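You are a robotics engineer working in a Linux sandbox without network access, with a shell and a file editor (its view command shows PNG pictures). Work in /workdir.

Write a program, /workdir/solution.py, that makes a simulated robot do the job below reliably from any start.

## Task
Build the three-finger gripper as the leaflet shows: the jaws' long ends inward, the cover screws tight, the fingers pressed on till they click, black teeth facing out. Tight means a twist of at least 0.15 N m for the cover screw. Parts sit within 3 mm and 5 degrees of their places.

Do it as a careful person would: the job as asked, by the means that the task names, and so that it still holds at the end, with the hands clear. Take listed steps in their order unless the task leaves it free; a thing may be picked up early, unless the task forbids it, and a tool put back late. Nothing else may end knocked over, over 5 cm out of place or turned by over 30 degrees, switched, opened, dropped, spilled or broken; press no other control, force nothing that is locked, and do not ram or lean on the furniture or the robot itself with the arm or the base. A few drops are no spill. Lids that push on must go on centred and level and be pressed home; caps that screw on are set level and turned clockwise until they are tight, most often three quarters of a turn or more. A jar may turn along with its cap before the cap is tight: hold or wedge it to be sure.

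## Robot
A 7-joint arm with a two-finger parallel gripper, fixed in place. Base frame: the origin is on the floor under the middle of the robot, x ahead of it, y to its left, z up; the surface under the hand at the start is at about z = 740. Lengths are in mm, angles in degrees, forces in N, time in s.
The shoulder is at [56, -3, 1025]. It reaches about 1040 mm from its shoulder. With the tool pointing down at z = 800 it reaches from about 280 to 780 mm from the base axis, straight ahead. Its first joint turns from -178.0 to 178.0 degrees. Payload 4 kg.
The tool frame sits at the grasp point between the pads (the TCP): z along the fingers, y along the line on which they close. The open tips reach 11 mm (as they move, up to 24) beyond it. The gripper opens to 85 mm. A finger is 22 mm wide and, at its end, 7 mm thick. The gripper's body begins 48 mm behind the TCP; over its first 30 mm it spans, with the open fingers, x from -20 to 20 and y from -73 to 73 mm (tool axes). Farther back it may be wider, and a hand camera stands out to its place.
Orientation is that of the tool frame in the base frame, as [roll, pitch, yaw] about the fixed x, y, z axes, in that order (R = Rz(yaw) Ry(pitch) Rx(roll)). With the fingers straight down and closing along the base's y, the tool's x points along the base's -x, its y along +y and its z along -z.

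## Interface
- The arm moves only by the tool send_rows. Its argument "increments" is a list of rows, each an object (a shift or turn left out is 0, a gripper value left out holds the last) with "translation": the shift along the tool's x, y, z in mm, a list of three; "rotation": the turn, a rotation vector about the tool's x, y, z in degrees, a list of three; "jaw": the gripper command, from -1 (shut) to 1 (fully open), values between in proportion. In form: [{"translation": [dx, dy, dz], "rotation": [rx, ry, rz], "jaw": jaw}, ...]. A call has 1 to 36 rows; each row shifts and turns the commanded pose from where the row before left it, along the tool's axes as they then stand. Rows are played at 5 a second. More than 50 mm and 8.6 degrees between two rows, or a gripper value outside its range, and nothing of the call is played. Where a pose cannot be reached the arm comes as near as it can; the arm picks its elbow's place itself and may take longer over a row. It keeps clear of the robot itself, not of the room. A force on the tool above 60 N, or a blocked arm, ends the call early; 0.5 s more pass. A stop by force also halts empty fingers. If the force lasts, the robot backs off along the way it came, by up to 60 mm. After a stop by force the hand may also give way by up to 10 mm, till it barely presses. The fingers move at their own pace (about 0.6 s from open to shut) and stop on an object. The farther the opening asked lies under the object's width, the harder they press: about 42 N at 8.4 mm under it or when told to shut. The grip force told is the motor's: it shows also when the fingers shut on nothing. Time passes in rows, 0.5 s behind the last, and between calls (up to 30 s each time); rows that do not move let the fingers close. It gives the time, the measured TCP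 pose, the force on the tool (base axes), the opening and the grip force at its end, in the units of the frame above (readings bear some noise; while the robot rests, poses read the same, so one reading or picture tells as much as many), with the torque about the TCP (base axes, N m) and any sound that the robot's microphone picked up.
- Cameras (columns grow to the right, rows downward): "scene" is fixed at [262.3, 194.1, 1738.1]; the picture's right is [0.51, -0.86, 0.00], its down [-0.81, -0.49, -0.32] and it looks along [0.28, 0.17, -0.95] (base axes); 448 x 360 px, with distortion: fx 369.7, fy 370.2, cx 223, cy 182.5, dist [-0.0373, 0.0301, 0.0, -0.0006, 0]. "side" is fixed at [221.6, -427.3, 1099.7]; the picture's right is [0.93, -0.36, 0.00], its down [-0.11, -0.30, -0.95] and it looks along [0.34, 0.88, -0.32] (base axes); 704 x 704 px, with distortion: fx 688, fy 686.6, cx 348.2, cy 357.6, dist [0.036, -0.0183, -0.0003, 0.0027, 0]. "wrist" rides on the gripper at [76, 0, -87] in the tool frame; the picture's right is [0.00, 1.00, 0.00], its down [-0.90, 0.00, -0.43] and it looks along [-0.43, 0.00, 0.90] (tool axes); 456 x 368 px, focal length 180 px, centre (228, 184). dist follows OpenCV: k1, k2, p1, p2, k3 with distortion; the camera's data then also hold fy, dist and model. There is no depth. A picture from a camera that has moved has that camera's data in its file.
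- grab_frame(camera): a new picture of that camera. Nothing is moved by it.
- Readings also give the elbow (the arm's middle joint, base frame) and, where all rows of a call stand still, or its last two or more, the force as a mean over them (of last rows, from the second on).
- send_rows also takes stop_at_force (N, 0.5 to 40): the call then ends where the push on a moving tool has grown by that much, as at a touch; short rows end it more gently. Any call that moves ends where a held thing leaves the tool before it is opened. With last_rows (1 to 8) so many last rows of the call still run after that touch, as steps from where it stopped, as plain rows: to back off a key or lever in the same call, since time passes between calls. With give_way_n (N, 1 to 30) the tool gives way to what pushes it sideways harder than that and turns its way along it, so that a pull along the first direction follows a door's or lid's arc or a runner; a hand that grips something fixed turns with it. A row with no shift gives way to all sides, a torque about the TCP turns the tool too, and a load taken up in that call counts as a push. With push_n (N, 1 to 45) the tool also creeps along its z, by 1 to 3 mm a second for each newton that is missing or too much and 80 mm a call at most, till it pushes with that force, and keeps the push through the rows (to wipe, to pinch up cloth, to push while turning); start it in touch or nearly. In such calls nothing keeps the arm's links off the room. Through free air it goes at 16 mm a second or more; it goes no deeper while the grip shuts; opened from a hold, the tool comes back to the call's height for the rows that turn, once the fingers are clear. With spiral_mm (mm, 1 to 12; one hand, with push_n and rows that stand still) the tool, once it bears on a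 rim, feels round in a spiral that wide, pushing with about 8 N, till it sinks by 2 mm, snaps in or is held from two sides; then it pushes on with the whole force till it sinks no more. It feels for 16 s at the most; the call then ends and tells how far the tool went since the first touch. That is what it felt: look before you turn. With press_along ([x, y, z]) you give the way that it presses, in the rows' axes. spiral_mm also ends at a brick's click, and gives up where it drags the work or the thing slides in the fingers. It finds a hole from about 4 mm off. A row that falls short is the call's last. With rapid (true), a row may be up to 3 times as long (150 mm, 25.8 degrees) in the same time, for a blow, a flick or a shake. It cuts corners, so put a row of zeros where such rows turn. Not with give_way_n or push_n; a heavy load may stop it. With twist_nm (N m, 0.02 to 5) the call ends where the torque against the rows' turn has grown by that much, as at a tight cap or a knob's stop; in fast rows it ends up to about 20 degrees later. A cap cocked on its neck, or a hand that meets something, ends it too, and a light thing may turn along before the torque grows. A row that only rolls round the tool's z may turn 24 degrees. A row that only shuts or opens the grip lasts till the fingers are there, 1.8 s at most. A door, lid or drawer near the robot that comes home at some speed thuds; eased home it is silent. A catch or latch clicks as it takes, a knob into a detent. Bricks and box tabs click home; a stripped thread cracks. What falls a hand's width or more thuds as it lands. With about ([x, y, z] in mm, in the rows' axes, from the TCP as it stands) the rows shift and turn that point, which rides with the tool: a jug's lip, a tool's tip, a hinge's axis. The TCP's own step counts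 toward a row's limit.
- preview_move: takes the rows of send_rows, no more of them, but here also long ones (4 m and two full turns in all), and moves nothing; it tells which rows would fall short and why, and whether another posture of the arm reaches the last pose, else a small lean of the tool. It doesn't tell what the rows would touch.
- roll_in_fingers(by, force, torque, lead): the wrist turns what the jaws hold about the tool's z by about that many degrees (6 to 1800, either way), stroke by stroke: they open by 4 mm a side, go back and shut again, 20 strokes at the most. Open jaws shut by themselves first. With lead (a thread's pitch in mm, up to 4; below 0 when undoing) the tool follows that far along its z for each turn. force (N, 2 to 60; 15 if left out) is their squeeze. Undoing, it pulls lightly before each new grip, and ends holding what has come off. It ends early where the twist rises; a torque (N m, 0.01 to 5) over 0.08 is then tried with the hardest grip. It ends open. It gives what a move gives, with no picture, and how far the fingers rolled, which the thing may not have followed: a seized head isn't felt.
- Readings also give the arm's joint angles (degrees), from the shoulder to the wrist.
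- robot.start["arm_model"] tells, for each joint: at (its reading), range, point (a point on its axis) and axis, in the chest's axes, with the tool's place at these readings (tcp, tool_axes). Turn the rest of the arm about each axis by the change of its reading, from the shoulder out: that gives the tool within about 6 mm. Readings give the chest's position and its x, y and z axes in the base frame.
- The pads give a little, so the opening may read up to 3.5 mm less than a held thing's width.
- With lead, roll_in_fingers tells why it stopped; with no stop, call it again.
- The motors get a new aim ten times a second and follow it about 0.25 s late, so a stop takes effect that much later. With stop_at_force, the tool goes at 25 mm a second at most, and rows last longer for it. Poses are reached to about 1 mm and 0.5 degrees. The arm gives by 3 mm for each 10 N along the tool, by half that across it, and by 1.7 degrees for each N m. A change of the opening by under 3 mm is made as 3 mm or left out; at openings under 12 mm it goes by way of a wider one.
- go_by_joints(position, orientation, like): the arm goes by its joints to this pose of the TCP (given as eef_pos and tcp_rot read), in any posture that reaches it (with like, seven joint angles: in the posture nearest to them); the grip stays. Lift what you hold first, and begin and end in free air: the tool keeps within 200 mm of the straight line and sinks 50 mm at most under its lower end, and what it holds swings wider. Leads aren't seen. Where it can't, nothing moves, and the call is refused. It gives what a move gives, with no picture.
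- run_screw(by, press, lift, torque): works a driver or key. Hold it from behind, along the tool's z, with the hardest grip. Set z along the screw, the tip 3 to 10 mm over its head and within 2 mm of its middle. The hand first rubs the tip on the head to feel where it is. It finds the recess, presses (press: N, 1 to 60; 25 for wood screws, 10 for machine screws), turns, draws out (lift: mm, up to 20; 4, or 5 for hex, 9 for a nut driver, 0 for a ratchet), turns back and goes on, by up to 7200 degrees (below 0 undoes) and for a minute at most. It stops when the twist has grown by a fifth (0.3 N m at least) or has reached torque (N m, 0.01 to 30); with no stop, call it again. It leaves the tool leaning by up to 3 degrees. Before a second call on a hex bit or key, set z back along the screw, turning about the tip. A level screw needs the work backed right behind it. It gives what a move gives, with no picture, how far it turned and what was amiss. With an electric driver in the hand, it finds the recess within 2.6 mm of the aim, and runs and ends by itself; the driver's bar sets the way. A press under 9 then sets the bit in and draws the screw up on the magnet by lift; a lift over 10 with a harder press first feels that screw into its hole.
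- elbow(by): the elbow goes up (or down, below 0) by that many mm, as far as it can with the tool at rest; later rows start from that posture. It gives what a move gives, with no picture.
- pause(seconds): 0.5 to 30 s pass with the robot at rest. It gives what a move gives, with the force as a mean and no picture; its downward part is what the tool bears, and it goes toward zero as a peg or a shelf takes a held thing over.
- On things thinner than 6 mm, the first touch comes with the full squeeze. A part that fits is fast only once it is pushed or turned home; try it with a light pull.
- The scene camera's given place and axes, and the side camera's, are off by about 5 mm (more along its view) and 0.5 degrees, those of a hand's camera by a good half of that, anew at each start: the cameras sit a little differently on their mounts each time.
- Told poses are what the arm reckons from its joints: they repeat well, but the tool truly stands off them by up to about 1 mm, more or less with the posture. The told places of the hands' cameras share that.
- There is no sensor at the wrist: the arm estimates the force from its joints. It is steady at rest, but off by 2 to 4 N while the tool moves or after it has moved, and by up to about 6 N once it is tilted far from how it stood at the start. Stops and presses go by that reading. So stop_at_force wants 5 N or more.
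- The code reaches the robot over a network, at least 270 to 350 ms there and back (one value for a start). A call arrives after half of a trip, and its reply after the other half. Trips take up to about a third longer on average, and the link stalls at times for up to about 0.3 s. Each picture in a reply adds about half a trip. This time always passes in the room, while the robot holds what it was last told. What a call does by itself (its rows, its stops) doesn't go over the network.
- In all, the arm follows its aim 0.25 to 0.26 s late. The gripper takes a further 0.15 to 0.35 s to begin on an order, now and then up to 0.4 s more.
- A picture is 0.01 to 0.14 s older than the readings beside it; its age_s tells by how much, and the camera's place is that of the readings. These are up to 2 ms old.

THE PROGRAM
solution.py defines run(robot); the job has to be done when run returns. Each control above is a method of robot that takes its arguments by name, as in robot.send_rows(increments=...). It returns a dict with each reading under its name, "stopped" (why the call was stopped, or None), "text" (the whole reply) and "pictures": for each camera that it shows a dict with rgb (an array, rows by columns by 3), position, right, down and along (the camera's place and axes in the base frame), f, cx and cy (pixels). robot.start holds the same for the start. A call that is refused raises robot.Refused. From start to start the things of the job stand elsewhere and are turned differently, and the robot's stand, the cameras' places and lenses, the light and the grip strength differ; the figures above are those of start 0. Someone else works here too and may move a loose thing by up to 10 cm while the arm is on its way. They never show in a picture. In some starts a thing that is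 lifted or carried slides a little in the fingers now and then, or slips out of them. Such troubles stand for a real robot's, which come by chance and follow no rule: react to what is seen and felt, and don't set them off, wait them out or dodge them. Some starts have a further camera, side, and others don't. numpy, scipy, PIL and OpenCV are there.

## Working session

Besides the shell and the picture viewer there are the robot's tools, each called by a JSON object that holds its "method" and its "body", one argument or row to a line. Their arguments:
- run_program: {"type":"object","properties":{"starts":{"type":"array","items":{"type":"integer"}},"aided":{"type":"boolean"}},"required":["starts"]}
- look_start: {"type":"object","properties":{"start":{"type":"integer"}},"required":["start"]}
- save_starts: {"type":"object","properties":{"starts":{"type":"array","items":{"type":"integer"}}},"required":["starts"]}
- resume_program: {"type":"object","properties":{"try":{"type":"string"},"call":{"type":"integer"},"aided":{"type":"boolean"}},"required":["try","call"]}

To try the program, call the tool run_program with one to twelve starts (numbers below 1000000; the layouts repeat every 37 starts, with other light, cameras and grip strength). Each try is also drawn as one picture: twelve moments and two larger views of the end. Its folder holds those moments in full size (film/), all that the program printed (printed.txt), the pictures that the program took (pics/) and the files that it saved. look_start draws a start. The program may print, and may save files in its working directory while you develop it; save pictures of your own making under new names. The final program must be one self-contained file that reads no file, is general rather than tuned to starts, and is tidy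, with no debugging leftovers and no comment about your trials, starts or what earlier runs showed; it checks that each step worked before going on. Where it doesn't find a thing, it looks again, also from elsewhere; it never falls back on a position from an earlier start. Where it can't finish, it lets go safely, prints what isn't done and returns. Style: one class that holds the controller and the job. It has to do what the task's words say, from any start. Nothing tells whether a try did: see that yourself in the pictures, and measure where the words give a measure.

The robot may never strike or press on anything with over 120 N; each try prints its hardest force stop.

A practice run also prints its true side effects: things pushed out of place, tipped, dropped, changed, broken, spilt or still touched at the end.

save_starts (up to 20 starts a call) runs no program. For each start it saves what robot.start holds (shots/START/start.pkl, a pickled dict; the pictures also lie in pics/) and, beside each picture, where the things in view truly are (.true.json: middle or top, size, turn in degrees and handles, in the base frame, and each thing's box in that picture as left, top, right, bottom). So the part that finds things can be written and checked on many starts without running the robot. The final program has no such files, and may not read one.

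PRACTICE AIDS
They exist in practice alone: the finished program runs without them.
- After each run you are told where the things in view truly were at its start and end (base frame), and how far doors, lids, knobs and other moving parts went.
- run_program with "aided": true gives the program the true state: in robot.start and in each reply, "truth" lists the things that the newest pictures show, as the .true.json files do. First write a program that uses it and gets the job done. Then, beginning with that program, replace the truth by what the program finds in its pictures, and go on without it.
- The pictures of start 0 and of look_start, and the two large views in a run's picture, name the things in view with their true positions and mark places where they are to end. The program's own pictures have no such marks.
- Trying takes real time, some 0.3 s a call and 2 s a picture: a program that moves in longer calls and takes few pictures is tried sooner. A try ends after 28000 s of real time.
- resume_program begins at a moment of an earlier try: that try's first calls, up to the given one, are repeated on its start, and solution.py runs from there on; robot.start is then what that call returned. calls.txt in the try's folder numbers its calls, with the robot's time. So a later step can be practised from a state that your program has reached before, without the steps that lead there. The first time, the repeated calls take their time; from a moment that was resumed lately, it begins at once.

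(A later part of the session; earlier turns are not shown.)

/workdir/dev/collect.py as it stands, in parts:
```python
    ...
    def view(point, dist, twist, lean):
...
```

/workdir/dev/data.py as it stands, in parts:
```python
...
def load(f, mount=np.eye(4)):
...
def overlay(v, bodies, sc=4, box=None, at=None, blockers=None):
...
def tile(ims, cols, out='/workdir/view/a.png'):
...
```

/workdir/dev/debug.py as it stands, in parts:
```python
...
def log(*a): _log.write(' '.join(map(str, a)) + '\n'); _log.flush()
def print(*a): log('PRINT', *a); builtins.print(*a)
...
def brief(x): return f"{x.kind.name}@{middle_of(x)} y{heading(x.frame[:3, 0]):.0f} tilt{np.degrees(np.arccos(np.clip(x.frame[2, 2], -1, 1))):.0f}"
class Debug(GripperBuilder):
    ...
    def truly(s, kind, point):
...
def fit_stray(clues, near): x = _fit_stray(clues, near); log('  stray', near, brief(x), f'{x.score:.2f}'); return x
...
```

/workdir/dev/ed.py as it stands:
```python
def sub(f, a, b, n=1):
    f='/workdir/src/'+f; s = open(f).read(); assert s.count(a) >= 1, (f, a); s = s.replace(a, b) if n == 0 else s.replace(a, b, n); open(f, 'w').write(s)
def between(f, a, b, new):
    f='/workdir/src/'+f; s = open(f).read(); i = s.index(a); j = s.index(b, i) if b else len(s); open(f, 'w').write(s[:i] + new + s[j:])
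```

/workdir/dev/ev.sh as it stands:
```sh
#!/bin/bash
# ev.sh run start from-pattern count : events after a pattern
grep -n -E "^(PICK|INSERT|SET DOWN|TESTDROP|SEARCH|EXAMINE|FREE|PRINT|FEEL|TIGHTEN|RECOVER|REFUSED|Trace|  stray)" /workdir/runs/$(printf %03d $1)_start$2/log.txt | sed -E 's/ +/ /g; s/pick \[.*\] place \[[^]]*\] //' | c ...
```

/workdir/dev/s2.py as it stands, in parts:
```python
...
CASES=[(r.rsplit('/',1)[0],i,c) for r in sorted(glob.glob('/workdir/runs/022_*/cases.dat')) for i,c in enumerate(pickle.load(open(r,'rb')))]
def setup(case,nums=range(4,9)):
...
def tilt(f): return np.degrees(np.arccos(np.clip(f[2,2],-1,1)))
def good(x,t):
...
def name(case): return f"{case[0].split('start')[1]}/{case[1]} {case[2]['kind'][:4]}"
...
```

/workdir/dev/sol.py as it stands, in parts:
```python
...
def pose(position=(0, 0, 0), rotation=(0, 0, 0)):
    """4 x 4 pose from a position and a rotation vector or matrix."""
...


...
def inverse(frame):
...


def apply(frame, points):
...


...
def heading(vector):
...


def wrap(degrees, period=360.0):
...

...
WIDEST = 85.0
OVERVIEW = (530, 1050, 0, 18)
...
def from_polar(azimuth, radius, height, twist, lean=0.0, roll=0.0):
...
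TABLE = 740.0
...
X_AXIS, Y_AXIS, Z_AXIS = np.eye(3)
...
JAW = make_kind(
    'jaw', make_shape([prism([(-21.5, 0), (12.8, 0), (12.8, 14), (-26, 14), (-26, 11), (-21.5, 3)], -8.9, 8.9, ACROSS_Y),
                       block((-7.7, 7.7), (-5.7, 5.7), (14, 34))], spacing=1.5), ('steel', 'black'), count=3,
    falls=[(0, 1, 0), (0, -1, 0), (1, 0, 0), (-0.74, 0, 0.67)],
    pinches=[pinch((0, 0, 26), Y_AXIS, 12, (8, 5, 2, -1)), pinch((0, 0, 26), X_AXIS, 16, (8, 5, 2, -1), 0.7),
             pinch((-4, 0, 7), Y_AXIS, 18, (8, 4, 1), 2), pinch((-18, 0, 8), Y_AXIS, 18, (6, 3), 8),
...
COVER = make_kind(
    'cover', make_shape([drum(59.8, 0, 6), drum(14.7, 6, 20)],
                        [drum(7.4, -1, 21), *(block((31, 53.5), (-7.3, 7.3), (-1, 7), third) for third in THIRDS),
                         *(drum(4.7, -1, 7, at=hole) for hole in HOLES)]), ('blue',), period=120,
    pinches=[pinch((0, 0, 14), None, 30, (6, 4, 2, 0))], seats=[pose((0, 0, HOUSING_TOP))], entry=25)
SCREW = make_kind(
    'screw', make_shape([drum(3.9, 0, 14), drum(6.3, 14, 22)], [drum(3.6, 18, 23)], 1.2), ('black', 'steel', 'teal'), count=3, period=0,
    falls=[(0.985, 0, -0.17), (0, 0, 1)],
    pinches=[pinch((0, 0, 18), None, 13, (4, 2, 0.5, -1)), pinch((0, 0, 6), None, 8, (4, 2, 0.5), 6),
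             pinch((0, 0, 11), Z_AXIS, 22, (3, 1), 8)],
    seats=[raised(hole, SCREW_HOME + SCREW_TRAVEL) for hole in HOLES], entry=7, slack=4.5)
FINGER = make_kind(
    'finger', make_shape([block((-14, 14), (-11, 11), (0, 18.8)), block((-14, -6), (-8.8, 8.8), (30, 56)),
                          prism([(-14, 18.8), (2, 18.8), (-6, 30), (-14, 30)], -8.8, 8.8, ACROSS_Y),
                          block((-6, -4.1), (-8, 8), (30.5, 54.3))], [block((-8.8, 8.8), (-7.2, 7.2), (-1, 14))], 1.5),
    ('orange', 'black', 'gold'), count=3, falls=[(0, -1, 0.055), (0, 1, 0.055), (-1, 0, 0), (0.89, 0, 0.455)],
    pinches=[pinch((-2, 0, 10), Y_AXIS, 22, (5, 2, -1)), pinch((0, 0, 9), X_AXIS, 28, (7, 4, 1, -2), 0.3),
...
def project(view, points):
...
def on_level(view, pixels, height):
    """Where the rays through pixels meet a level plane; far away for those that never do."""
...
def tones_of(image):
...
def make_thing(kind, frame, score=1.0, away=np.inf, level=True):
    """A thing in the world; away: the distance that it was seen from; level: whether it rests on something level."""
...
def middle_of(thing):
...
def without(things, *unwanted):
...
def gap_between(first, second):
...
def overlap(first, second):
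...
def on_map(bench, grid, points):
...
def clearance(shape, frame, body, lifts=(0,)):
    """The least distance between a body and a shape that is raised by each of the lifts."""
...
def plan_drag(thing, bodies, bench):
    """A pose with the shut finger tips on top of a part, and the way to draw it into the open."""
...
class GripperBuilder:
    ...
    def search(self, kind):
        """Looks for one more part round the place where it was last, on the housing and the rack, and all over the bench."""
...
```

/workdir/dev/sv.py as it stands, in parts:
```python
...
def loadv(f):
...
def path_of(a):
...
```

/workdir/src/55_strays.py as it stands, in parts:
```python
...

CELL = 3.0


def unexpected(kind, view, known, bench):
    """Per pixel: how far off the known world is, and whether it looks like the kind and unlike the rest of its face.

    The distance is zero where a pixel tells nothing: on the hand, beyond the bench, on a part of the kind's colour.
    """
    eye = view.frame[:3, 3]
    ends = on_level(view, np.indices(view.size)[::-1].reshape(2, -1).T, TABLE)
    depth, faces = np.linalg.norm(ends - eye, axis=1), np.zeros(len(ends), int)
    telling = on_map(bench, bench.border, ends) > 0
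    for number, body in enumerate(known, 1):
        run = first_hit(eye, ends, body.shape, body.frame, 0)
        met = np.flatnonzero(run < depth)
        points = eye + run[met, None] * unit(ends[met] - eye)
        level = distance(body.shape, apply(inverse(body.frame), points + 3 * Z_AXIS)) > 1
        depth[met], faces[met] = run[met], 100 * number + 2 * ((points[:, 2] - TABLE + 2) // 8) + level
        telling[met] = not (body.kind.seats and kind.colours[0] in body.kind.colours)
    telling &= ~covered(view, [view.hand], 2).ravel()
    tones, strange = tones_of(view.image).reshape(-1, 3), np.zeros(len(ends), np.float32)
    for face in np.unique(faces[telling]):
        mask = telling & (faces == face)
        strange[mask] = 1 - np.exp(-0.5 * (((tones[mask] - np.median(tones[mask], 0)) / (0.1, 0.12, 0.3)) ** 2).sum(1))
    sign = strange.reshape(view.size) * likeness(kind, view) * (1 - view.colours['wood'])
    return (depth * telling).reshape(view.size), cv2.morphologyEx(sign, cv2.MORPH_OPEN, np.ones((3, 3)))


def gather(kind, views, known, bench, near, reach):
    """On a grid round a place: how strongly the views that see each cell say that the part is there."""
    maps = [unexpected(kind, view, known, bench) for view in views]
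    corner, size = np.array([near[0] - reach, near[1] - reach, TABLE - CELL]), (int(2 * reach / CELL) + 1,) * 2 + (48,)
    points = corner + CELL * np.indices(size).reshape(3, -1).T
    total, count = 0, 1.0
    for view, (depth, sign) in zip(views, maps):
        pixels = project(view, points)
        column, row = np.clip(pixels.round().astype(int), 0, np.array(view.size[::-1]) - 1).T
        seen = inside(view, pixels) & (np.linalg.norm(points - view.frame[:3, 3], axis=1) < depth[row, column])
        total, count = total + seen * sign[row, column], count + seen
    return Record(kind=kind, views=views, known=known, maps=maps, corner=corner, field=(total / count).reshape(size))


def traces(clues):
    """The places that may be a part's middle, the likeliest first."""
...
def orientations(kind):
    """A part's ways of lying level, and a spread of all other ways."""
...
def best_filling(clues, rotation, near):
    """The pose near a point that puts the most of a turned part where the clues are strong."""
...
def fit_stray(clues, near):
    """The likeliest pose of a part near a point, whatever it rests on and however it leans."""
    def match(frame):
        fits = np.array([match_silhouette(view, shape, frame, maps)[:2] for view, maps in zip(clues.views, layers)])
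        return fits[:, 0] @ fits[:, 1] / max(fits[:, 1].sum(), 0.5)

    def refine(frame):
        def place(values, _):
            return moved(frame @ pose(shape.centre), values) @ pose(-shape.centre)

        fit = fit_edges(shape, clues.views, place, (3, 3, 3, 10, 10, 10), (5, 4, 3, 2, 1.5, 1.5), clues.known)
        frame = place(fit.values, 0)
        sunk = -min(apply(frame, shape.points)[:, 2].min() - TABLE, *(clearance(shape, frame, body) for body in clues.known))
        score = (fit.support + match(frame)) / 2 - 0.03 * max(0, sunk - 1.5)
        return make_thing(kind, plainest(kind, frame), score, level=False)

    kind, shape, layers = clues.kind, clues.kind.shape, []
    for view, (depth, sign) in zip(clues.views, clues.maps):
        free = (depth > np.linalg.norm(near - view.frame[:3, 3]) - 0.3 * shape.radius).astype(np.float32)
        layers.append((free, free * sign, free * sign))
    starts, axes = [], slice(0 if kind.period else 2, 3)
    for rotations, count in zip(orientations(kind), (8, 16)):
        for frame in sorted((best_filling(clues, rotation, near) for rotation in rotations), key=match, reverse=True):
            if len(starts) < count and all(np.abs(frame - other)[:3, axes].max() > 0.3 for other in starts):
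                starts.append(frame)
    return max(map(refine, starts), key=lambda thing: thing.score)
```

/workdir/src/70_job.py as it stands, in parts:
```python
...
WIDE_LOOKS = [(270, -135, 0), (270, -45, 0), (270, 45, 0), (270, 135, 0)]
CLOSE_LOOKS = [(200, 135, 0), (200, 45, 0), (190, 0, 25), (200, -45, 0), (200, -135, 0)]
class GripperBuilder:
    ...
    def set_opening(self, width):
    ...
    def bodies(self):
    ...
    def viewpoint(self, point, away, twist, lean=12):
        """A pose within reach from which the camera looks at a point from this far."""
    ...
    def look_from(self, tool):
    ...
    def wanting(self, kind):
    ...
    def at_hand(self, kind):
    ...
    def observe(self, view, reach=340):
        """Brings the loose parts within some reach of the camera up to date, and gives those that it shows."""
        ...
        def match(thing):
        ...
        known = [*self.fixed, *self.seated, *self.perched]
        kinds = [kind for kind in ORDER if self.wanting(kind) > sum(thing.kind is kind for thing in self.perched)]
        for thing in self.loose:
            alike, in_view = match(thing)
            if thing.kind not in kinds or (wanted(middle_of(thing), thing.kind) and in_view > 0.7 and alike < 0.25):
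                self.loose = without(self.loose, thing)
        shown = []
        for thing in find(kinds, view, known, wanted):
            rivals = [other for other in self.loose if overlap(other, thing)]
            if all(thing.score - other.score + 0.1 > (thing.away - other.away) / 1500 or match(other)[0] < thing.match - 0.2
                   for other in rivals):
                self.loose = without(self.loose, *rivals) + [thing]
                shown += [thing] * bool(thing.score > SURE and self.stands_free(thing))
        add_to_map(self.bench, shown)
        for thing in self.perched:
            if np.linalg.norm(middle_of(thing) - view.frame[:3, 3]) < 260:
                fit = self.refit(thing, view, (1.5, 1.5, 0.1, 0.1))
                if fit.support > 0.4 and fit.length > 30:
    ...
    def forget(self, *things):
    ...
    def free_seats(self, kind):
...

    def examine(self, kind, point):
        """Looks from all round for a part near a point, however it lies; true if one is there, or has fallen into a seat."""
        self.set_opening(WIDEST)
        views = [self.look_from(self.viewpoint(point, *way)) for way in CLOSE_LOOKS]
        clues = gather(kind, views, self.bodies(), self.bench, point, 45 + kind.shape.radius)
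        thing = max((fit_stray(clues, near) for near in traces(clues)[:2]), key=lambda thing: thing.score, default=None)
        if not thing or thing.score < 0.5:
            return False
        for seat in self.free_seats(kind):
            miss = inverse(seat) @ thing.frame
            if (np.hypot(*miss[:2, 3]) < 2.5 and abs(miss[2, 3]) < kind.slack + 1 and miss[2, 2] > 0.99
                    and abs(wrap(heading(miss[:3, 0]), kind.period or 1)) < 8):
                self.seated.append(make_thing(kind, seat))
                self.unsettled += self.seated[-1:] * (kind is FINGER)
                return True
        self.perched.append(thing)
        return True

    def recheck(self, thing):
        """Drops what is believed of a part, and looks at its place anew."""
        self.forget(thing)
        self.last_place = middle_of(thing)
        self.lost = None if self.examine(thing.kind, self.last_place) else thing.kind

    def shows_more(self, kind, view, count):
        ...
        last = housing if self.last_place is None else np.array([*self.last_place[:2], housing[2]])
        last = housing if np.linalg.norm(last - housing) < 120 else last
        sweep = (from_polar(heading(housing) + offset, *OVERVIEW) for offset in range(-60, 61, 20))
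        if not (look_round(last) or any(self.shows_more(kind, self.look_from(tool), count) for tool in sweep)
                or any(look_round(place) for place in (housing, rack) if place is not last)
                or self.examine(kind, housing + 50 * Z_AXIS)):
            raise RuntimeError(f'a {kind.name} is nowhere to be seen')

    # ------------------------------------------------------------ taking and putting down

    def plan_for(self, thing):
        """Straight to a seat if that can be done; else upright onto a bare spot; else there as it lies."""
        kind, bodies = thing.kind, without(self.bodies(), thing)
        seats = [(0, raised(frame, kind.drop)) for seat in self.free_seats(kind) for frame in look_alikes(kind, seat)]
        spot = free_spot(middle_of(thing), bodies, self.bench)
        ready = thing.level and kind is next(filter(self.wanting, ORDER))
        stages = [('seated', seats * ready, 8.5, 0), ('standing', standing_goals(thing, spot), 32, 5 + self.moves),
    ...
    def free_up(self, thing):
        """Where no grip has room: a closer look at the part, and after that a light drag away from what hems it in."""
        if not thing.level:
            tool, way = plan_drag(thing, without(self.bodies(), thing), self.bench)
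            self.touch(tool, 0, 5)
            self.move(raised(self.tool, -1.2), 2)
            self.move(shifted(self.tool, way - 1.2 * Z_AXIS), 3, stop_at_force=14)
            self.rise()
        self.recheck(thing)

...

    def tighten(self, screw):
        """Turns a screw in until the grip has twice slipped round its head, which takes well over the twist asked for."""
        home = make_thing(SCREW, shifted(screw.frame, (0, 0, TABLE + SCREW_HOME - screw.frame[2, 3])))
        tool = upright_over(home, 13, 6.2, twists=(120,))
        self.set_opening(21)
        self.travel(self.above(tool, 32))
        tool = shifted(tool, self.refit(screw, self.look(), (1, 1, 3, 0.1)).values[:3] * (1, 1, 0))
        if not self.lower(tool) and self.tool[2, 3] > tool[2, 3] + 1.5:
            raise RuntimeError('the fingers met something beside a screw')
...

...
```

View /workdir/view/a.png

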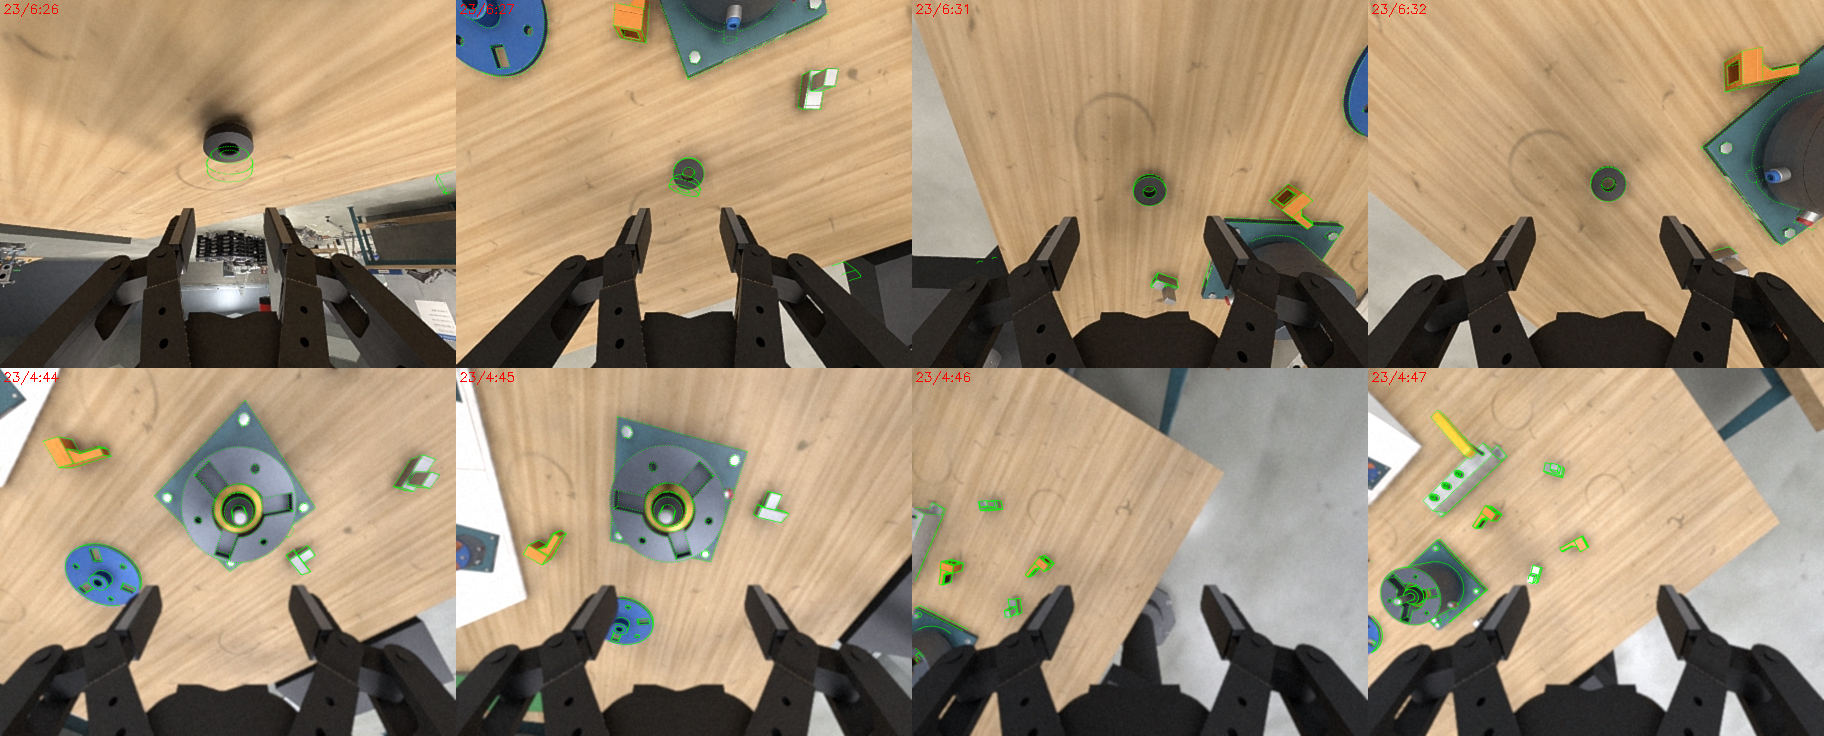

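```bash
cd /workdir; grep -E "^PICK cone|grip (pick|check)|look " runs/023_start6/log.txt | grep -A4 "standing" | cut -c1-215 | head -20;  n=$(grep -n "standing" runs/023_start6/log.txt | head -1 | cut -d: -f1); sed -n "$n,+24p" runs/023_start6/log.txt | cut -c1-140 | grep "#"
```

```text
PICK cone@[394.4 419.4 747. ] y-0 tilt180 score 0.81 standing price 25.4 w38/50/50 pick [ 48.4 576.4 764.5 -93.4  60.   -0. ] place [ 49.8 559.6 789.2 130.2 -60.   -0. ] true [395.0, 419.0, 747.0] y-125.0 tilt180 er
  look 100
  grip pick sup 0.59 shift [-0.3 -0.   0. ] turn [-0.  0.  0.] cone@[394.8 419.6 747.2] y-45 tilt180 true [395.0, 419.0, 747.0] y-125.0 tilt180 err[-0.2  0.6  0.2]
  look 101
  grip check sup 0.81 0.81 0.38 0.13 0.08 0.16 shift [0.1 0.1 0. ] turn [0. 0. 0.] cone@[384.2 427.7 828.9] y-1 tilt60 true [385.0, 428.0, 829.0] y85.0 tilt60 err[-0.8 -0.3 -0.1]
--
PICK cone@[424.7 429.4 747. ] y-1 tilt180 score 0.66 standing price 26.4 w38/50/50 pick [ 46.3 604.3 769.7  88.1 -50.    0. ] place [ 50.5 576.8 781.5 -95.5  70.    0. ] true [427.0, 428.0, 747.0] y100.0 tilt180 err
  look 104
  grip pick sup 0.38 shift [-0.   0.1  0.5] turn [-0. -0. -0.] cone@[424.5 429.5 747.1] y134 tilt180 true [427.0, 427.0, 747.0] y100.0 tilt180 err[-2.5  2.5  0.1]
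  look 105
  grip check sup 0.38 0.46 0.44 0.18 0.30 0.30 shift [0.1 0.1 0.7] turn [-0.  -0.2  0. ] cone@[384.9 426.7 828.5] y135 tilt60 true [386.0, 426.0, 827.0] y-171.0 tilt60 err[-1.1  0.7  1.5]
--
PICK cone@[408.1 404.7 747. ] y-0 tilt180 score 0.79 standing price 27.3 w38/50/50 pick [  46.3  579.1  764.5 -106.3   60.     0. ] place [ 49.9 534.6 789.2 130.1 -60.   -0. ] true [408.0, 404.0, 747.0] y-87.0 tilt1
  look 108
  grip pick sup 0.68 shift [ 0.1  0.2 -0.6] turn [ 0.  0. -0.] cone@[408.1 404.9 747.2] y-60 tilt180 true [408.0, 404.0, 747.0] y-87.0 tilt180 err[0.1 0.9 0.2]
  look 109
  grip check sup 0.74 0.77 0.73 0.15 0.08 0.18 shift [ 0.3 -0.2  0. ] turn [-0. -0. -0.] cone@[367.3 408.5 828.5] y0 tilt60 true [368.0, 408.0, 828.0] y45.0 tilt60 err[-0.7  0.5  0.5]
--
PICK cone@[397.3 411.7 747. ] y-0 tilt180 score 0.67 standing price 28.7 w38/50/50 pick [ 47.  575.2 769.7  72.6 -50.    0. ] place [ 50.6 551.9 781.5 -95.6  70.    0. ] true [399.0, 409.0, 747.0] y159.0 tilt180 err
  look 112
   #374 t878 send5 {'stop_at_force': 16} [382.7 430.9 779. ] [-93.5  59.8  -0.1] F [-2.2  0.3 -2.2] w 50.0 q [  15.   60.   85. -135.]  
   #375 t879 send4 {'stop_at_force': 12} [382.6 430.7 768.2] [-93.4  59.8  -0.1] F [-2.2  1.3 -1.6] w 50.0 q [  15.   59.   85. -136.]  
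   #376 t881 send4 {'stop_at_force': 9.5} [383.2 430.9 764.8] [-93.2  60.2   0. ] F [-2.6 -0.1 -2.1] w 50.0 q [  15.   59.   85. -136.]  
   #377 t883 send2  [383.2 431.  764.9] [-93.2  60.2   0.1] F [-2.3 -0.2 -1.6] w 37.4 q [  15.   59.   85. -136.]  
   #378 t884 send1  [383.2 431.  764.9] [-93.2  60.2   0.1] F [-2.4 -0.2 -1.6] w 37.4 q [  15.   59.   85. -136.]  
   #380 t892 send36  [365.7 428.5 818.6] [ 74.1 -30.4   0.3] F [-2.1 -0.9 -3.7] w 37.4 q [-41.  69.  90.  26.]  
   #381 t896 send13  [360.2 427.4 833.8] [130.8 -59.8   0.8] F [-4.   1.1 -4.7] w 37.4 q [-32. 109.  84.  22.]  
   #382 t898 elbo0 {'by': 300} [360.6 427.7 834.4] [130.6 -60.    0.7] F [-2.   1.5 -3.5] w 37.4 q [-15. 109.  71.  21.]  {'out of reach, ap
   #383 t899 send1  [360.7 427.7 834.1] [130.6 -60.    0.7] F [-2.   1.4 -3.6] w 37.4 q [-15. 109.  71.  21.]  
   #385 t902 send6 {'stop_at_force': 13} [360.8 427.  801. ] [129.9 -60.   -0.2] F [-2.3  1.6 -2.9] w 37.4 q [-14. 109.  71.  16.]  
   #386 t903 send4 {'stop_at_force': 9} [361.3 426.9 792.1] [129.8 -60.   -0.3] F [-1.9  2.4 -3.5] w 37.4 q [-14. 108.  71.  16.]  
   #387 t905 send5 {'stop_at_force': 6.5} [361.3 428.2 787.2] [130.4 -59.9  -0.2] F [-2.   1.9 -3.5] w 37.4 q [-14. 109.  70.  15.]  
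   #388 t907 send2  [361.5 427.6 787.4] [131.2 -59.9   0.7] F [-3.   0.6 -5. ] w 50.0 q [-14. 108.  70.  16.]  
   #389 t909 send6  [361.3 427.9 812. ] [131.2 -59.9   0.7] F [-2.8  0.6 -5. ] w 50.0 q [-14. 109.  71.  18.]  
   #390 t910 send3  [361.3 427.6 837.3] [131.2 -59.8   0.7] F [-2.3  2.7 -3.9] w 50.0 q [-15. 110.  71.  22.]  
   #391 t916 send21  [385.2 427.8 811.3] [56.8 -0.  -0.2] F [-1.7  0.  -1.2] w 50.0 q [-31.  85.  54.  30.]  
   #392 t918 elbo0 {'by': 300} [385.  427.6 811.1] [56.8 -0.  -0.2] F [-0.7  0.5 -2.6] w 50.0 q [-17.  85.  51.  40.]  {'out of reach, appro
   #393 t919 send1  [385.  427.5 810.5] [56.8 -0.  -0.2] F [-0.6  0.6 -2.5] w 50.0 q [-17.  85.  51.  40.]  
```

```bash
cd /workdir; W=150 dev/ev.sh 23 13 | grep -A14 "TESTDROP cover" | tail -16; echo;  W=150 dev/ev.sh 23 31 | grep -A9 "TESTDROP gland"; W=190 dev/ev.sh 23 31 | grep -B8 -m1 "no way"; echo; W=150 dev/ev.sh 23 11 | grep  "TESTDROP screw"; n=$(dev/ev.sh 23 11 | grep  "TESTDROP screw" | head -1 | cut -d: -f1);  W=110 dev/ev.sh 23 11 | awk -F: -v n=$n '$1>=n' | head -24
```

```text
513:TESTDROP cover [ -2.3 -3.3 144.4]
514:PRINT Setback: test drop.
515:RECOVER
517:SEARCH cover
535:EXAMINE cover [583.2 190.1 845. ]
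551: stray [639.6 159.4 842. ] cover@[629.8 143.8 835.1] y20 tilt60 0.15
552:EXAMINED False [] wanting 1
599:EXAMINE cover [625.2 199.1 820. ]
615: stray [582.6 189.4 842. ] cover@[574.2 171.5 833. ] y86 tilt60 0.22
616:EXAMINED False [] wanting 1
617:PRINT Setback: a cover is nowhere to be seen.
618:RECOVER
620:SEARCH cover
637:EXAMINE cover [583.2 190.1 845. ]
654: stray [639.6 159.4 842. ] cover@[648. 132.5 812.5] y7 tilt62 0.18

101:TESTDROP gland ring [ 0.9 0.1 132.1]
102:PRINT Setback: test drop.
103:RECOVER
105:SEARCH gland ring
124:EXAMINE gland ring [562.7 203.4 836. ]
140: stray [562.6 203.3 836. ] gland ring@[567.9 207. 820.9] y136 tilt89 0.56
141:EXAMINED True ['gland ring@[567.9 207. 820.9] y136 tilt89 0.56 true [568.0, 207.0, 821.0] y-132.0 tilt89 err[-0.1 -0. -0.1]'] wanting 1
150:PICK gland ring@[568.3 206.7 820.9] y136 tilt89 score 0.52 standing price 13.2 w55/67/67 true [568.0, 207.0, 821.0] y-132.0 tilt89 err[ 0.3 -0.3 -
158:SET DOWN
186:EXAMINE gland ring [408.7 368. 744. ]
698:SEARCH jaw
716:EXAMINE jaw [553.7 164.4 821. ]
732: stray [550.4 164.1 824. ] jaw@[552. 173.1 818.7] y-37 tilt110 0.31
733:EXAMINED False [] wanting 1
785:EXAMINE jaw [834.3 12.9 854. ]
801: stray [891. -35.4 761. ] jaw@[901. -29.8 772.5] y-14 tilt96 0.58
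802:EXAMINED True ['jaw@[901. -29.8 772.5] y-14 tilt96 0.58 true [610.0, 200.0, 815.0] y0.0 tilt0 err[ 291. -229.8 -42.5]'] wanting 1
803:FREE UP jaw@[901. -29.8 772.5] y-14 tilt96 False
804:PRINT Setback: there is no way to take the jaw.

765:TESTDROP screw [-45.2 -1.2 132.4]
989:TESTDROP screw [ 1.1 -43. 146.7]
765:TESTDROP screw [-45.2 -1.2 132.4]
766:PRINT Setback: test drop.
767:RECOVER
769:SEARCH screw
787:EXAMINE screw [661.4 157. 755. ]
804: stray [654.8 165.4 752. ] screw@[651.6 165.4 751.1] y46 tilt171 0.29
805: stray [699.8 144.4 779. ] screw@[703.2 148.7 782.2] y55 tilt91 0.19
806:EXAMINED False [] wanting 2
807:EXAMINE screw [514.4 325. 782. ]
824: stray [519.8 336.4 770. ] screw@[518.6 332.3 761. ] y101 tilt169 0.43
825: stray [513.8 279.4 797. ] screw@[512.8 280.5 800.3] y84 tilt178 0.20
826:EXAMINED False [] wanting 2
827:EXAMINE screw [718.4 244. 872. ]
843: stray [666.8 249.4 839. ] screw@[665.1 246.2 832.7] y46 tilt152 0.21
844: stray [666.8 288.4 842. ] screw@[661.6 287.5 837. ] y-42 tilt152 0.13
845:EXAMINED False [] wanting 2
893:EXAMINE screw [840.5 110.3 794. ]
909: stray [797.8 160.6 812. ] screw@[799.8 166.5 808. ] y87 tilt76 0.28
910: stray [788.8 160.6 779. ] screw@[793.1 167.2 780. ] y-92 tilt108 0.28
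911:EXAMINED False [] wanting 2
912:EXAMINE screw [840.5 116.3 827. ]
928: stray [887.8 106.6 791. ] screw@[890.1 109.2 793.1] y-16 tilt133 0.27
929: stray [890.8 109.6 866. ] screw@[894.4 111.5 869.2] y-11 tilt137 0.31
930:EXAMINED False [] wanting 2
```

```bash
cd /workdir/dev; lk(){ grep -n "^  look" ../runs/023_start$1/log.txt | awk -F'[: ]+' -v a=$2 -v b=$3 '$1>a && $1<b {printf "23/'$1':%s ",$3}'; }; A=$(lk 13 599 615 | cut -d' ' -f1-4); B=$(lk 31 716 732| cut -d' ' -f1-4); C=$(lk 11 807 824| cut -d' ' -f1-4); echo $A $B $C; python3 sv.py 4 1.7 plain c220 $A $B $C;  python3 - <<EOF
from sv import *
for a,w in (("$A",'cover'),("$B",'jaw'),("$C",'screw')): v=loadv(path_of(a.split()[1])); print([(t['centre'],t['yaw'],t['tilt']) for t in v.truth if t['name'].split()[-1]==w])
EOF
```

```text
23/13:85 23/13:86 23/13:87 23/13:88 23/31:132 23/31:133 23/31:134 23/31:135 23/11:124 23/11:125 23/11:126 23/11:127
[([630.0, 204.0, 843.0], -89.0, 22)]
[([550.0, 172.0, 817.0], -110.0, 72), ([557.0, 231.0, 815.0], 120.0, 0), ([610.0, 200.0, 815.0], 0.0, 0)]
[([597.0, 338.0, 822.0], -123.0, 0), ([519.0, 329.0, 761.0], -70.0, 180), ([700.0, 70.0, 773.0], -90.0, 0)]
```

View /workdir/view/a.png

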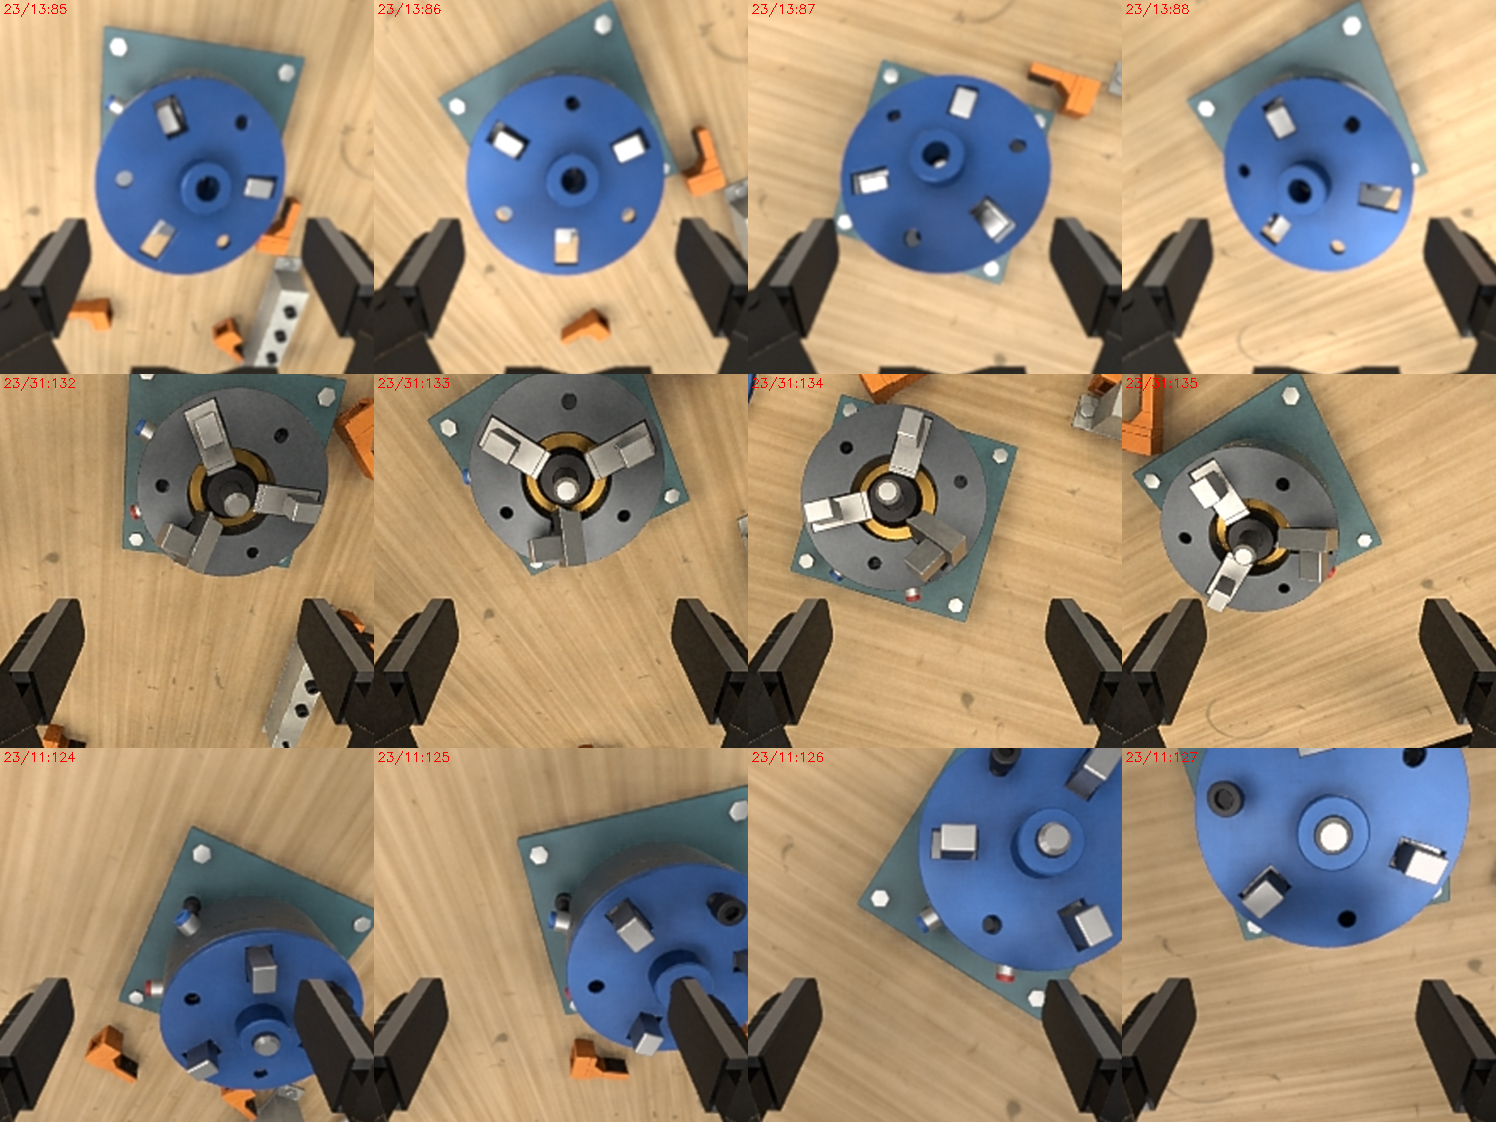

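```bash
cd /workdir/dev; cat > slips.py <<'EOF'
import glob,re,sys,numpy as np
for f in sorted(sum((glob.glob(f'/workdir/runs/{int(r):03d}_*/log.txt') for r in sys.argv[1:]),[])):
    L=open(f).read().split('\n'); H=None
    for i,l in enumerate(L):
        if l.startswith('SURVEY'): H=np.array(l.split('[')[1].split(']')[0].split(),float)
        if 'slipped out' in l:
            j=max(k for k in range(i) if L[k].startswith('PICK ')); c=[x for x in L[j:i] if x.startswith('   #')]
            g=[k for k,x in enumerate(L[j:i]) if 'grip pick' in x]; after=[x for x in L[j+(g[0] if g else 0):i] if x.startswith('   #')]
            pos=lambda x:np.array(re.search(r'\[([^\]]*)\] \[',x.split('}')[-1] if '} [' in x else x).group(1).split(),float)
            try:
                p=pos(c[-1]); P=np.array(L[j].split('@[')[1].split(']')[0].split(),float)
                print(f.split('/')[-2],L[j][5:11],'seat' if ('seated' in L[j] or 'final True' in L[j]) else 'aside','call',len(after),c[-1].split()[2],'from pick',round(np.hypot(*(p-P)[:2])),'to housing',round(np.hypot(*(p-H)[:2])),'z',round(p[2]-740))
            except Exception as e: print(f,'?',c[-1][:100])
EOF
python3 slips.py 15 16 17 18 19 20 21 22 23
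```

```text
016_start0 cone@[ seat call 6 send19 from pick 25 to housing 264 z 70
016_start10 gland  seat call 6 send16 from pick 0 to housing 213 z 54
/workdir/runs/016_start10/log.txt ?    #250 t506 send6 {'stop_at_force': 13} [408.2 364.3 794.3] [41.3  0.5  0. ] F [ 1.  -0.1  0. ] w 2
016_start10 cover@ seat call 6 send16 from pick 36 to housing 200 z 80
016_start19 gland  seat call 6 send14 from pick 22 to housing 141 z 77
016_start19 gland  seat call 7 send14 from pick 18 to housing 145 z 72
016_start19 jaw@[4 seat call 6 send15 from pick 5 to housing 142 z 88
017_start0 jaw@[4 seat call 1 send13 from pick 6 to housing 138 z 90
017_start0 jaw@[6 seat call 1 send15 from pick 100 to housing 96 z 129
017_start0 jaw@[3 seat call 1 send19 from pick 254 to housing 45 z 153
017_start10 cone@[ seat call 1 send18 from pick 203 to housing 75 z 124
017_start14 piston seat call 1 send14 from pick 1 to housing 116 z 124
017_start14 piston seat call 1 send14 from pick 0 to housing 118 z 147
017_start19 gland  seat call 1 send15 from pick 22 to housing 141 z 76
017_start28 jaw@[6 seat call 1 send16 from pick 80 to housing 115 z 118
017_start35 gland  seat call 1 send17 from pick 52 to housing 202 z 66
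017_start35 gland  seat call 1 send17 from pick 31 to housing 199 z 66
017_start35 cover@ aside call 1 send18 from pick 190 to housing 331 z 76
017_start35 cover@ seat call 1 send22 from pick 21 to housing 333 z 76
017_start35 finger aside call 1 send35 from pick 1 to housing 302 z 124
017_start35 finger aside call 1 send25 from pick 4 to housing 315 z 136
017_start35 finger seat call 1 send21 from pick 80 to housing 324 z 70
022_start1 jaw@[  seat call 1 send24 from pick 22 to housing 308 z 96
022_start1 cover@ seat call 1 send23 from pick 270 to housing 110 z 143
022_start19 finger aside call 1 send18 from pick 22 to housing 422 z 69
022_start6 screw@ seat call 9 send3 from pick 258 to housing 45 z 137
023_start1 screw@ aside call 1 send20 from pick 84 to housing 342 z 74
023_start1 finger aside call 1 send29 from pick 3 to housing 111 z 87
023_start34 finger aside call 1 send19 from pick 16 to housing 148 z 76
```

```bash
cd /workdir/dev; for s in 1 3 34; do n=$(./ev.sh 23 $s | grep -m1 "finger is nowhere" | cut -d: -f1); m=$(./ev.sh 23 $s | awk -F: -v n=$n '$1<n' | grep SEARCH | tail -1 | cut -d: -f1); sed -n "$((m-3)),$((m+40))p" ../runs/023_start$s/log.txt | grep -E "observe|TESTDROP|SEARCH" | cut -c1-150| head -6; done; python3 - <<'EOF'
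from sv import *
ims=[]
for s,n,p in ((4,58,(822.8,-142,762.8)),(4,60,(822.8,-142,762.8))):
    v=loadv(path_of(f'23/{s}:{n}')); b=Record(**pickle.load(open(f'/workdir/runs/023_start{s}/bench.dat','rb'))); print(on_map(b,b.border,np.array(p)),on_map(b,b.clutter,np.array(p)))
    im=v.rgb[:,:,::-1].copy(); e=on_level(v,np.indices(v.size)[::-1].reshape(2,-1).T,740); im[(on_map(b,b.border,e)<=0).reshape(v.size)]//=2; cv2.circle(im,tuple(project(v,np.array(p)).astype(int)),14,(0,0,255)); ims.append(im)
tile(ims,2)
EOF
```

```text
SEARCH finger
  observe 139 0.2s ['fing 0.89'] loose 1
  observe 140 0.2s ['fing 0.89'] loose 1
  observe 141 0.2s ['fing 0.83'] loose 1
  observe 142 0.2s ['fing 0.91'] loose 1
  observe 143 0.0s [] loose 1
SEARCH finger
  observe 132 0.6s ['fing 0.84'] loose 4
  observe 133 0.5s ['fing 0.84', 'fing 0.81'] loose 3
  observe 134 0.7s ['fing 0.83', 'fing 0.81'] loose 3
  observe 135 0.5s ['fing 0.84', 'fing 0.81'] loose 3
  observe 136 0.2s [] loose 3
SEARCH finger
  observe 87 0.8s ['fing 0.86', 'fing 0.81'] loose 4
  observe 88 0.8s ['fing 0.84', 'fing 0.82', 'fing 0.79'] loose 3
  observe 89 1.0s ['fing 0.83', 'fing 0.83'] loose 3
  observe 90 0.9s ['fing 0.85', 'fing 0.85', 'fing 0.80'] loose 3
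  observe 91 0.4s [] loose 3
-10.0 -10.0
-10.0 -10.0
```

View /workdir/view/a.png

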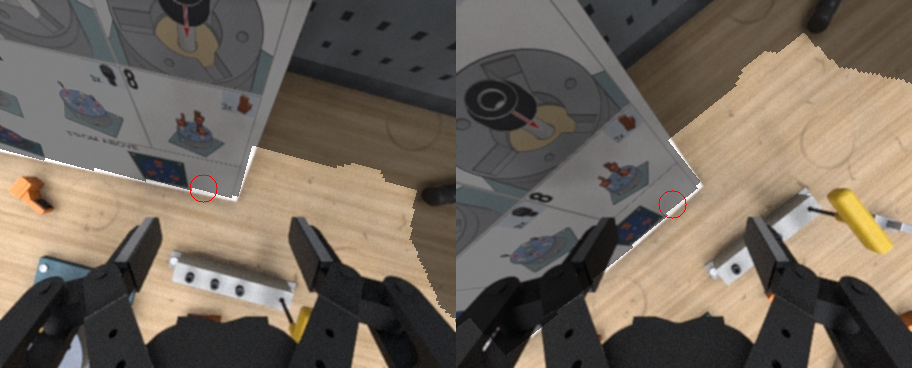

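```bash
cd /workdir/dev; python3 - <<'EOF'
from ed import *
f='55_strays.py'
sub(f,"telling = on_map(bench, bench.border, ends) > 0","telling, foreign = on_map(bench, bench.border, ends) > 10, np.zeros(len(ends), bool)")
sub(f,"        telling[met] = not (body.kind.seats and kind.colours[0] in body.kind.colours)","        foreign[met] = kind.colours[0] not in body.kind.colours\n        telling[met] = foreign[met] | (not body.kind.seats)")
sub(f,"strange = tones_of(view.image).reshape(-1, 3), np.zeros(len(ends), np.float32)\n    for face in np.unique(faces[telling]):","strange = tones_of(view.image).reshape(-1, 3), (telling & foreign).astype(np.float32)\n    for face in np.unique(faces[telling & ~foreign]):")
sub(f,"    return Record(kind=kind, views=views, known=known, maps=maps, corner=corner, field=(total / count).reshape(size))","    field = total / count * (on_map(bench, bench.border, points) > -10)\n    return Record(kind=kind, views=views, known=known, maps=maps, corner=corner, field=field.reshape(size))")
between(f,"        sunk = -min(","        return make_thing(kind, plainest",'''        gap = min(apply(frame, shape.points)[:, 2].min() - TABLE, *(clearance(shape, frame, body) for body in clues.known))
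        score = (fit.support + match(frame)) / 2 - 0.03 * max(0, abs(gap) - 1.5)
''')
between(f,"    starts, axes = []",None,'''    starts, found, axes = [], [], slice(0 if kind.period else 2, 3)
    rests, spread = (sorted((best_filling(clues, rotation, near) for rotation in rotations), key=match, reverse=True)
                     for rotations in orientations(kind))
    for frames, count in ((rests, 8), (spread, 16), (spread, 40), (spread, 80)):
        for frame in frames:
            if len(starts) < count and all(np.abs(frame - other)[:3, axes].max() > 0.3 for other in starts):
                starts.append(frame)
        found += map(refine, starts[len(found):])
        best = max(found, key=lambda thing: thing.score)
        if frames is spread and not 0.27 < best.score < 0.55:
            break
    return max(best, refine(best.frame), key=lambda thing: thing.score)
''')
f='70_job.py'
sub(f,"            rivals = [other for other in self.loose if overlap(other, thing)]\n","""            rivals = [other for other in self.loose if overlap(other, thing) or (
                other.kind is thing.kind and np.isinf(other.away) and gap_between(other, thing) < thing.shape.radius + 15)]
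""")
between(f,"    def examine(self","    # ------------------------------------------------------------ taking",'''    def examine(self, kind, point, known):
        """The likeliest pose of a part near a point, however it lies, from looks from all round."""
        self.set_opening(WIDEST)
        views = [self.look_from(self.viewpoint(point, *way)) for way in CLOSE_LOOKS]
        clues = gather(kind, views, known, self.bench, point, 45 + kind.shape.radius)
        return max([make_thing(kind, pose(point), 0), *(fit_stray(clues, near) for near in traces(clues)[:2])],
                   key=lambda thing: thing.score)

    def accept(self, thing):
        """Keeps track of a part that was examined; it may have fallen into a seat."""
        kind = thing.kind
        self.forget(*(other for other in self.at_hand(kind) if overlap(other, thing)))
        for seat in self.free_seats(kind):
            miss = inverse(seat) @ thing.frame
            if (np.hypot(*miss[:2, 3]) < 2.5 and abs(miss[2, 3]) < kind.slack + 1 and miss[2, 2] > 0.99
                    and abs(wrap(heading(miss[:3, 0]), kind.period or 1)) < 8):
                self.seated.append(make_thing(kind, seat))
                self.unsettled += self.seated[-1:] * (kind is FINGER)
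                return
        self.perched.append(thing)

    def recheck(self, thing):
        """Drops what is believed of a part, and looks at its place anew."""
        self.forget(thing, *(other for other in self.at_hand(thing.kind) if gap_between(other, thing) < 16))
        self.lost, self.last_place = thing.kind, middle_of(thing)
        thing = self.examine(thing.kind, self.last_place, self.bodies())
        if thing.score > DIM:
            self.lost = None
            self.accept(thing)

    def search(self, kind):
        """Looks for one more part round the place where it was last, all over the bench, and on the housing and rack."""
        def is_new(thing):
            return thing.kind is kind and all(gap_between(thing, other) > 15 for other in before)

        def known():
            return without(self.bodies(), *filter(is_new, self.loose))

        def shows_it(view):
            shown = self.observe(view, 650)
            return any(map(is_new, shown)) or sum(thing.kind is kind for thing in shown) >= self.wanting(kind)

        def finds_it(point):
            examined.append(self.examine(kind, point, known()))
            return examined[-1].score > PLAIN

        def look_round(near):
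            views = []
            for way in WIDE_LOOKS:
                views.append(self.look_from(self.viewpoint(near, *way)))
                if shows_it(views[-1]):
                    return True
            return any(map(finds_it, traces(gather(kind, views, known(), self.bench, near, 150))[:3]))

        self.set_opening(WIDEST)
        self.lost, before, examined = None, self.at_hand(kind), []
        housing, rack = (apply(body.frame, (0, 0, 30)) for body in (self.housing, self.rack))
        last = housing if self.last_place is None else np.array([*self.last_place[:2], housing[2]])
        last = housing if np.linalg.norm(last - housing) < 120 else last
        sweep = (from_polar(heading(housing) + offset, *OVERVIEW) for offset in range(-60, 61, 20))
        found = (look_round(last) or any(shows_it(self.look_from(tool)) for tool in sweep)
                 or any(look_round(place) for place in (housing, rack) if place is not last)
                 or finds_it(housing + 50 * Z_AXIS))
        best = max(examined, key=lambda thing: thing.score, default=None)
        if best and best.score > (PLAIN if found else DIM):
            self.accept(best)
        elif not found:
            raise RuntimeError(f'a {kind.name} is nowhere to be seen')

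''')
sub(f,"""            tool, way = plan_drag(thing, without(self.bodies(), thing), self.bench)
""","""            self.forget(thing)
            tool, way = plan_drag(thing, self.bodies(), self.bench)
            self.perched.append(thing)
""")
sub('55_strays.py',"CELL = 3.0\n","CELL = 3.0\nPLAIN, DIM = 0.5, 0.37\n")
s=open('debug.py').read(); i=s.index("    def examine("); j=s.index("    def tighten")
s=s[:i]+'''    def examine(s, k, p, known):
        log('EXAMINE', k.name, p); x = super().examine(k, p, known); log('EXAMINED', f'{brief(x)} {x.score:.2f} ' + s.truly(k, middle_of(x))); return x
'''+s[j:]; open('debug.py','w').write(s)
EOF
python3 build.py; cat > s6.py <<'EOF'
from s2 import *
def extra(run,first,kind):
    V=[loadv(f'{run}/v{first+n:03d}.pkl') for n in range(5)]; v=V[0]; bench=Record(**pickle.load(open(f'{run}/bench.dat','rb')))
    known=v.fixed+v.seated+v.racked+[x for x in v.loose]; word=kind.name.split()[-1]
    t=[t for t in V[1].truth if t['name'].split()[-1]==word and t['tilt']>10][0]
    return kind,V,known,bench,t,v
X={100:('/workdir/runs/023_start13',85,COVER),101:('/workdir/runs/023_start31',132,JAW),102:('/workdir/runs/023_start11',124,SCREW)}
def job(n):
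    kind,V,known,bench,t,v=extra(*X[n]) if n in X else setup(CASES[n]); t0=time.time(); c=np.array(t['centre'])
    clues=gather(kind,V,known,bench,c,45+kind.shape.radius); F=[fit_stray(clues,p) for p in traces(clues)[:2]]
    if not F: return n,kind.name,False,0,'no trace'
    x=max(F,key=lambda x:x.score)
    return n,kind.name,bool(good(x,t)),round(x.score,2),f"off {np.linalg.norm(middle_of(x)-c):.1f} t{tilt(x.frame):.0f}/{t['tilt']} other {[round(y.score,2) for y in F if y is not x]} {time.time()-t0:.0f}s"
if __name__=='__main__':
    R=[]
    for r in Pool(2).imap(job,eval(sys.argv[1])):
        R.append(r)
        if not r[2] or r[3]<0.56 or r[0]>=100: print(*r,flush=True)
    print(sum(r[2] for r in R),'of',len(R))
EOF
OMP_NUM_THREADS=1 timeout 570 python3 s6.py "[100,101,102,15,17,30,32,38,58,78,33,86,88,79,57,46,70]"
```

```text
1611 lines
100 cover True 0.77 off 0.9 t21/22 other [] 17s
101 jaw True 0.5 off 0.3 t73/72 other [] 26s
102 screw False 0.46 off 3.9 t155/180 other [np.float32(0.43)] 20s
15 jaw False 0.3 off 6.4 t97/75 other [] 32s
17 jaw False 0.17 off 24.1 t115/114 other [] 19s
30 jaw False 0.34 off 90.5 t21/0 other [np.float32(0.18)] 39s
32 screw False 0.45 off 2.0 t21/0 other [np.float32(0.29)] 19s
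38 screw False 0.65 off 2.3 t84/76 other [np.float64(0.14)] 12s
78 screw False 0.5 off 21.2 t89/88 other [np.float32(0.49)] 19s
33 screw True 0.51 off 0.8 t175/180 other [np.float32(0.36)] 22s
79 screw False 0.51 off 29.8 t84/63 other [np.float32(0.35)] 18s
46 cone True 0.53 off 0.5 t2/0 other [np.float64(0.08)] 16s
9 of 17
```

```bash
cd /workdir/dev; python3 - <<'EOF'
from s6 import *
ims=[]
for n in (30,78,79):
    kind,V,known,bench,t,v=setup(CASES[n]); c=np.array(t['centre']); clues=gather(kind,V,known,bench,c,45+kind.shape.radius); P=traces(clues)[:2]; F=[fit_stray(clues,p) for p in P]; print(n,t['centre'],P)
    for k in (0,2):
        im=overlay(V[k],F,3,120,at=c,blockers=known); ims.append(im)
        w=Record(**vars(V[k])); w.rgb=(np.dstack([clues.maps[k][1]]*2+[(clues.maps[k][0]==0)*0.5])*255).clip(0,255).astype(np.uint8); ims.append(overlay(w,F,3,120,at=c))
tile(ims,4)
EOF
```

```text
30 [565.0, 240.0, 829.0] [array([585.71, 176.71, 806.  ]), array([558.71, 299.71, 812.  ])]
78 [572.0, -26.0, 824.0] [array([571.32, -23.68, 827.  ]), array([586.32, -20.68, 827.  ])]
79 [565.0, -21.0, 835.0] [array([588.32, -21.68, 824.  ]), array([567.32, -15.68, 836.  ])]
```

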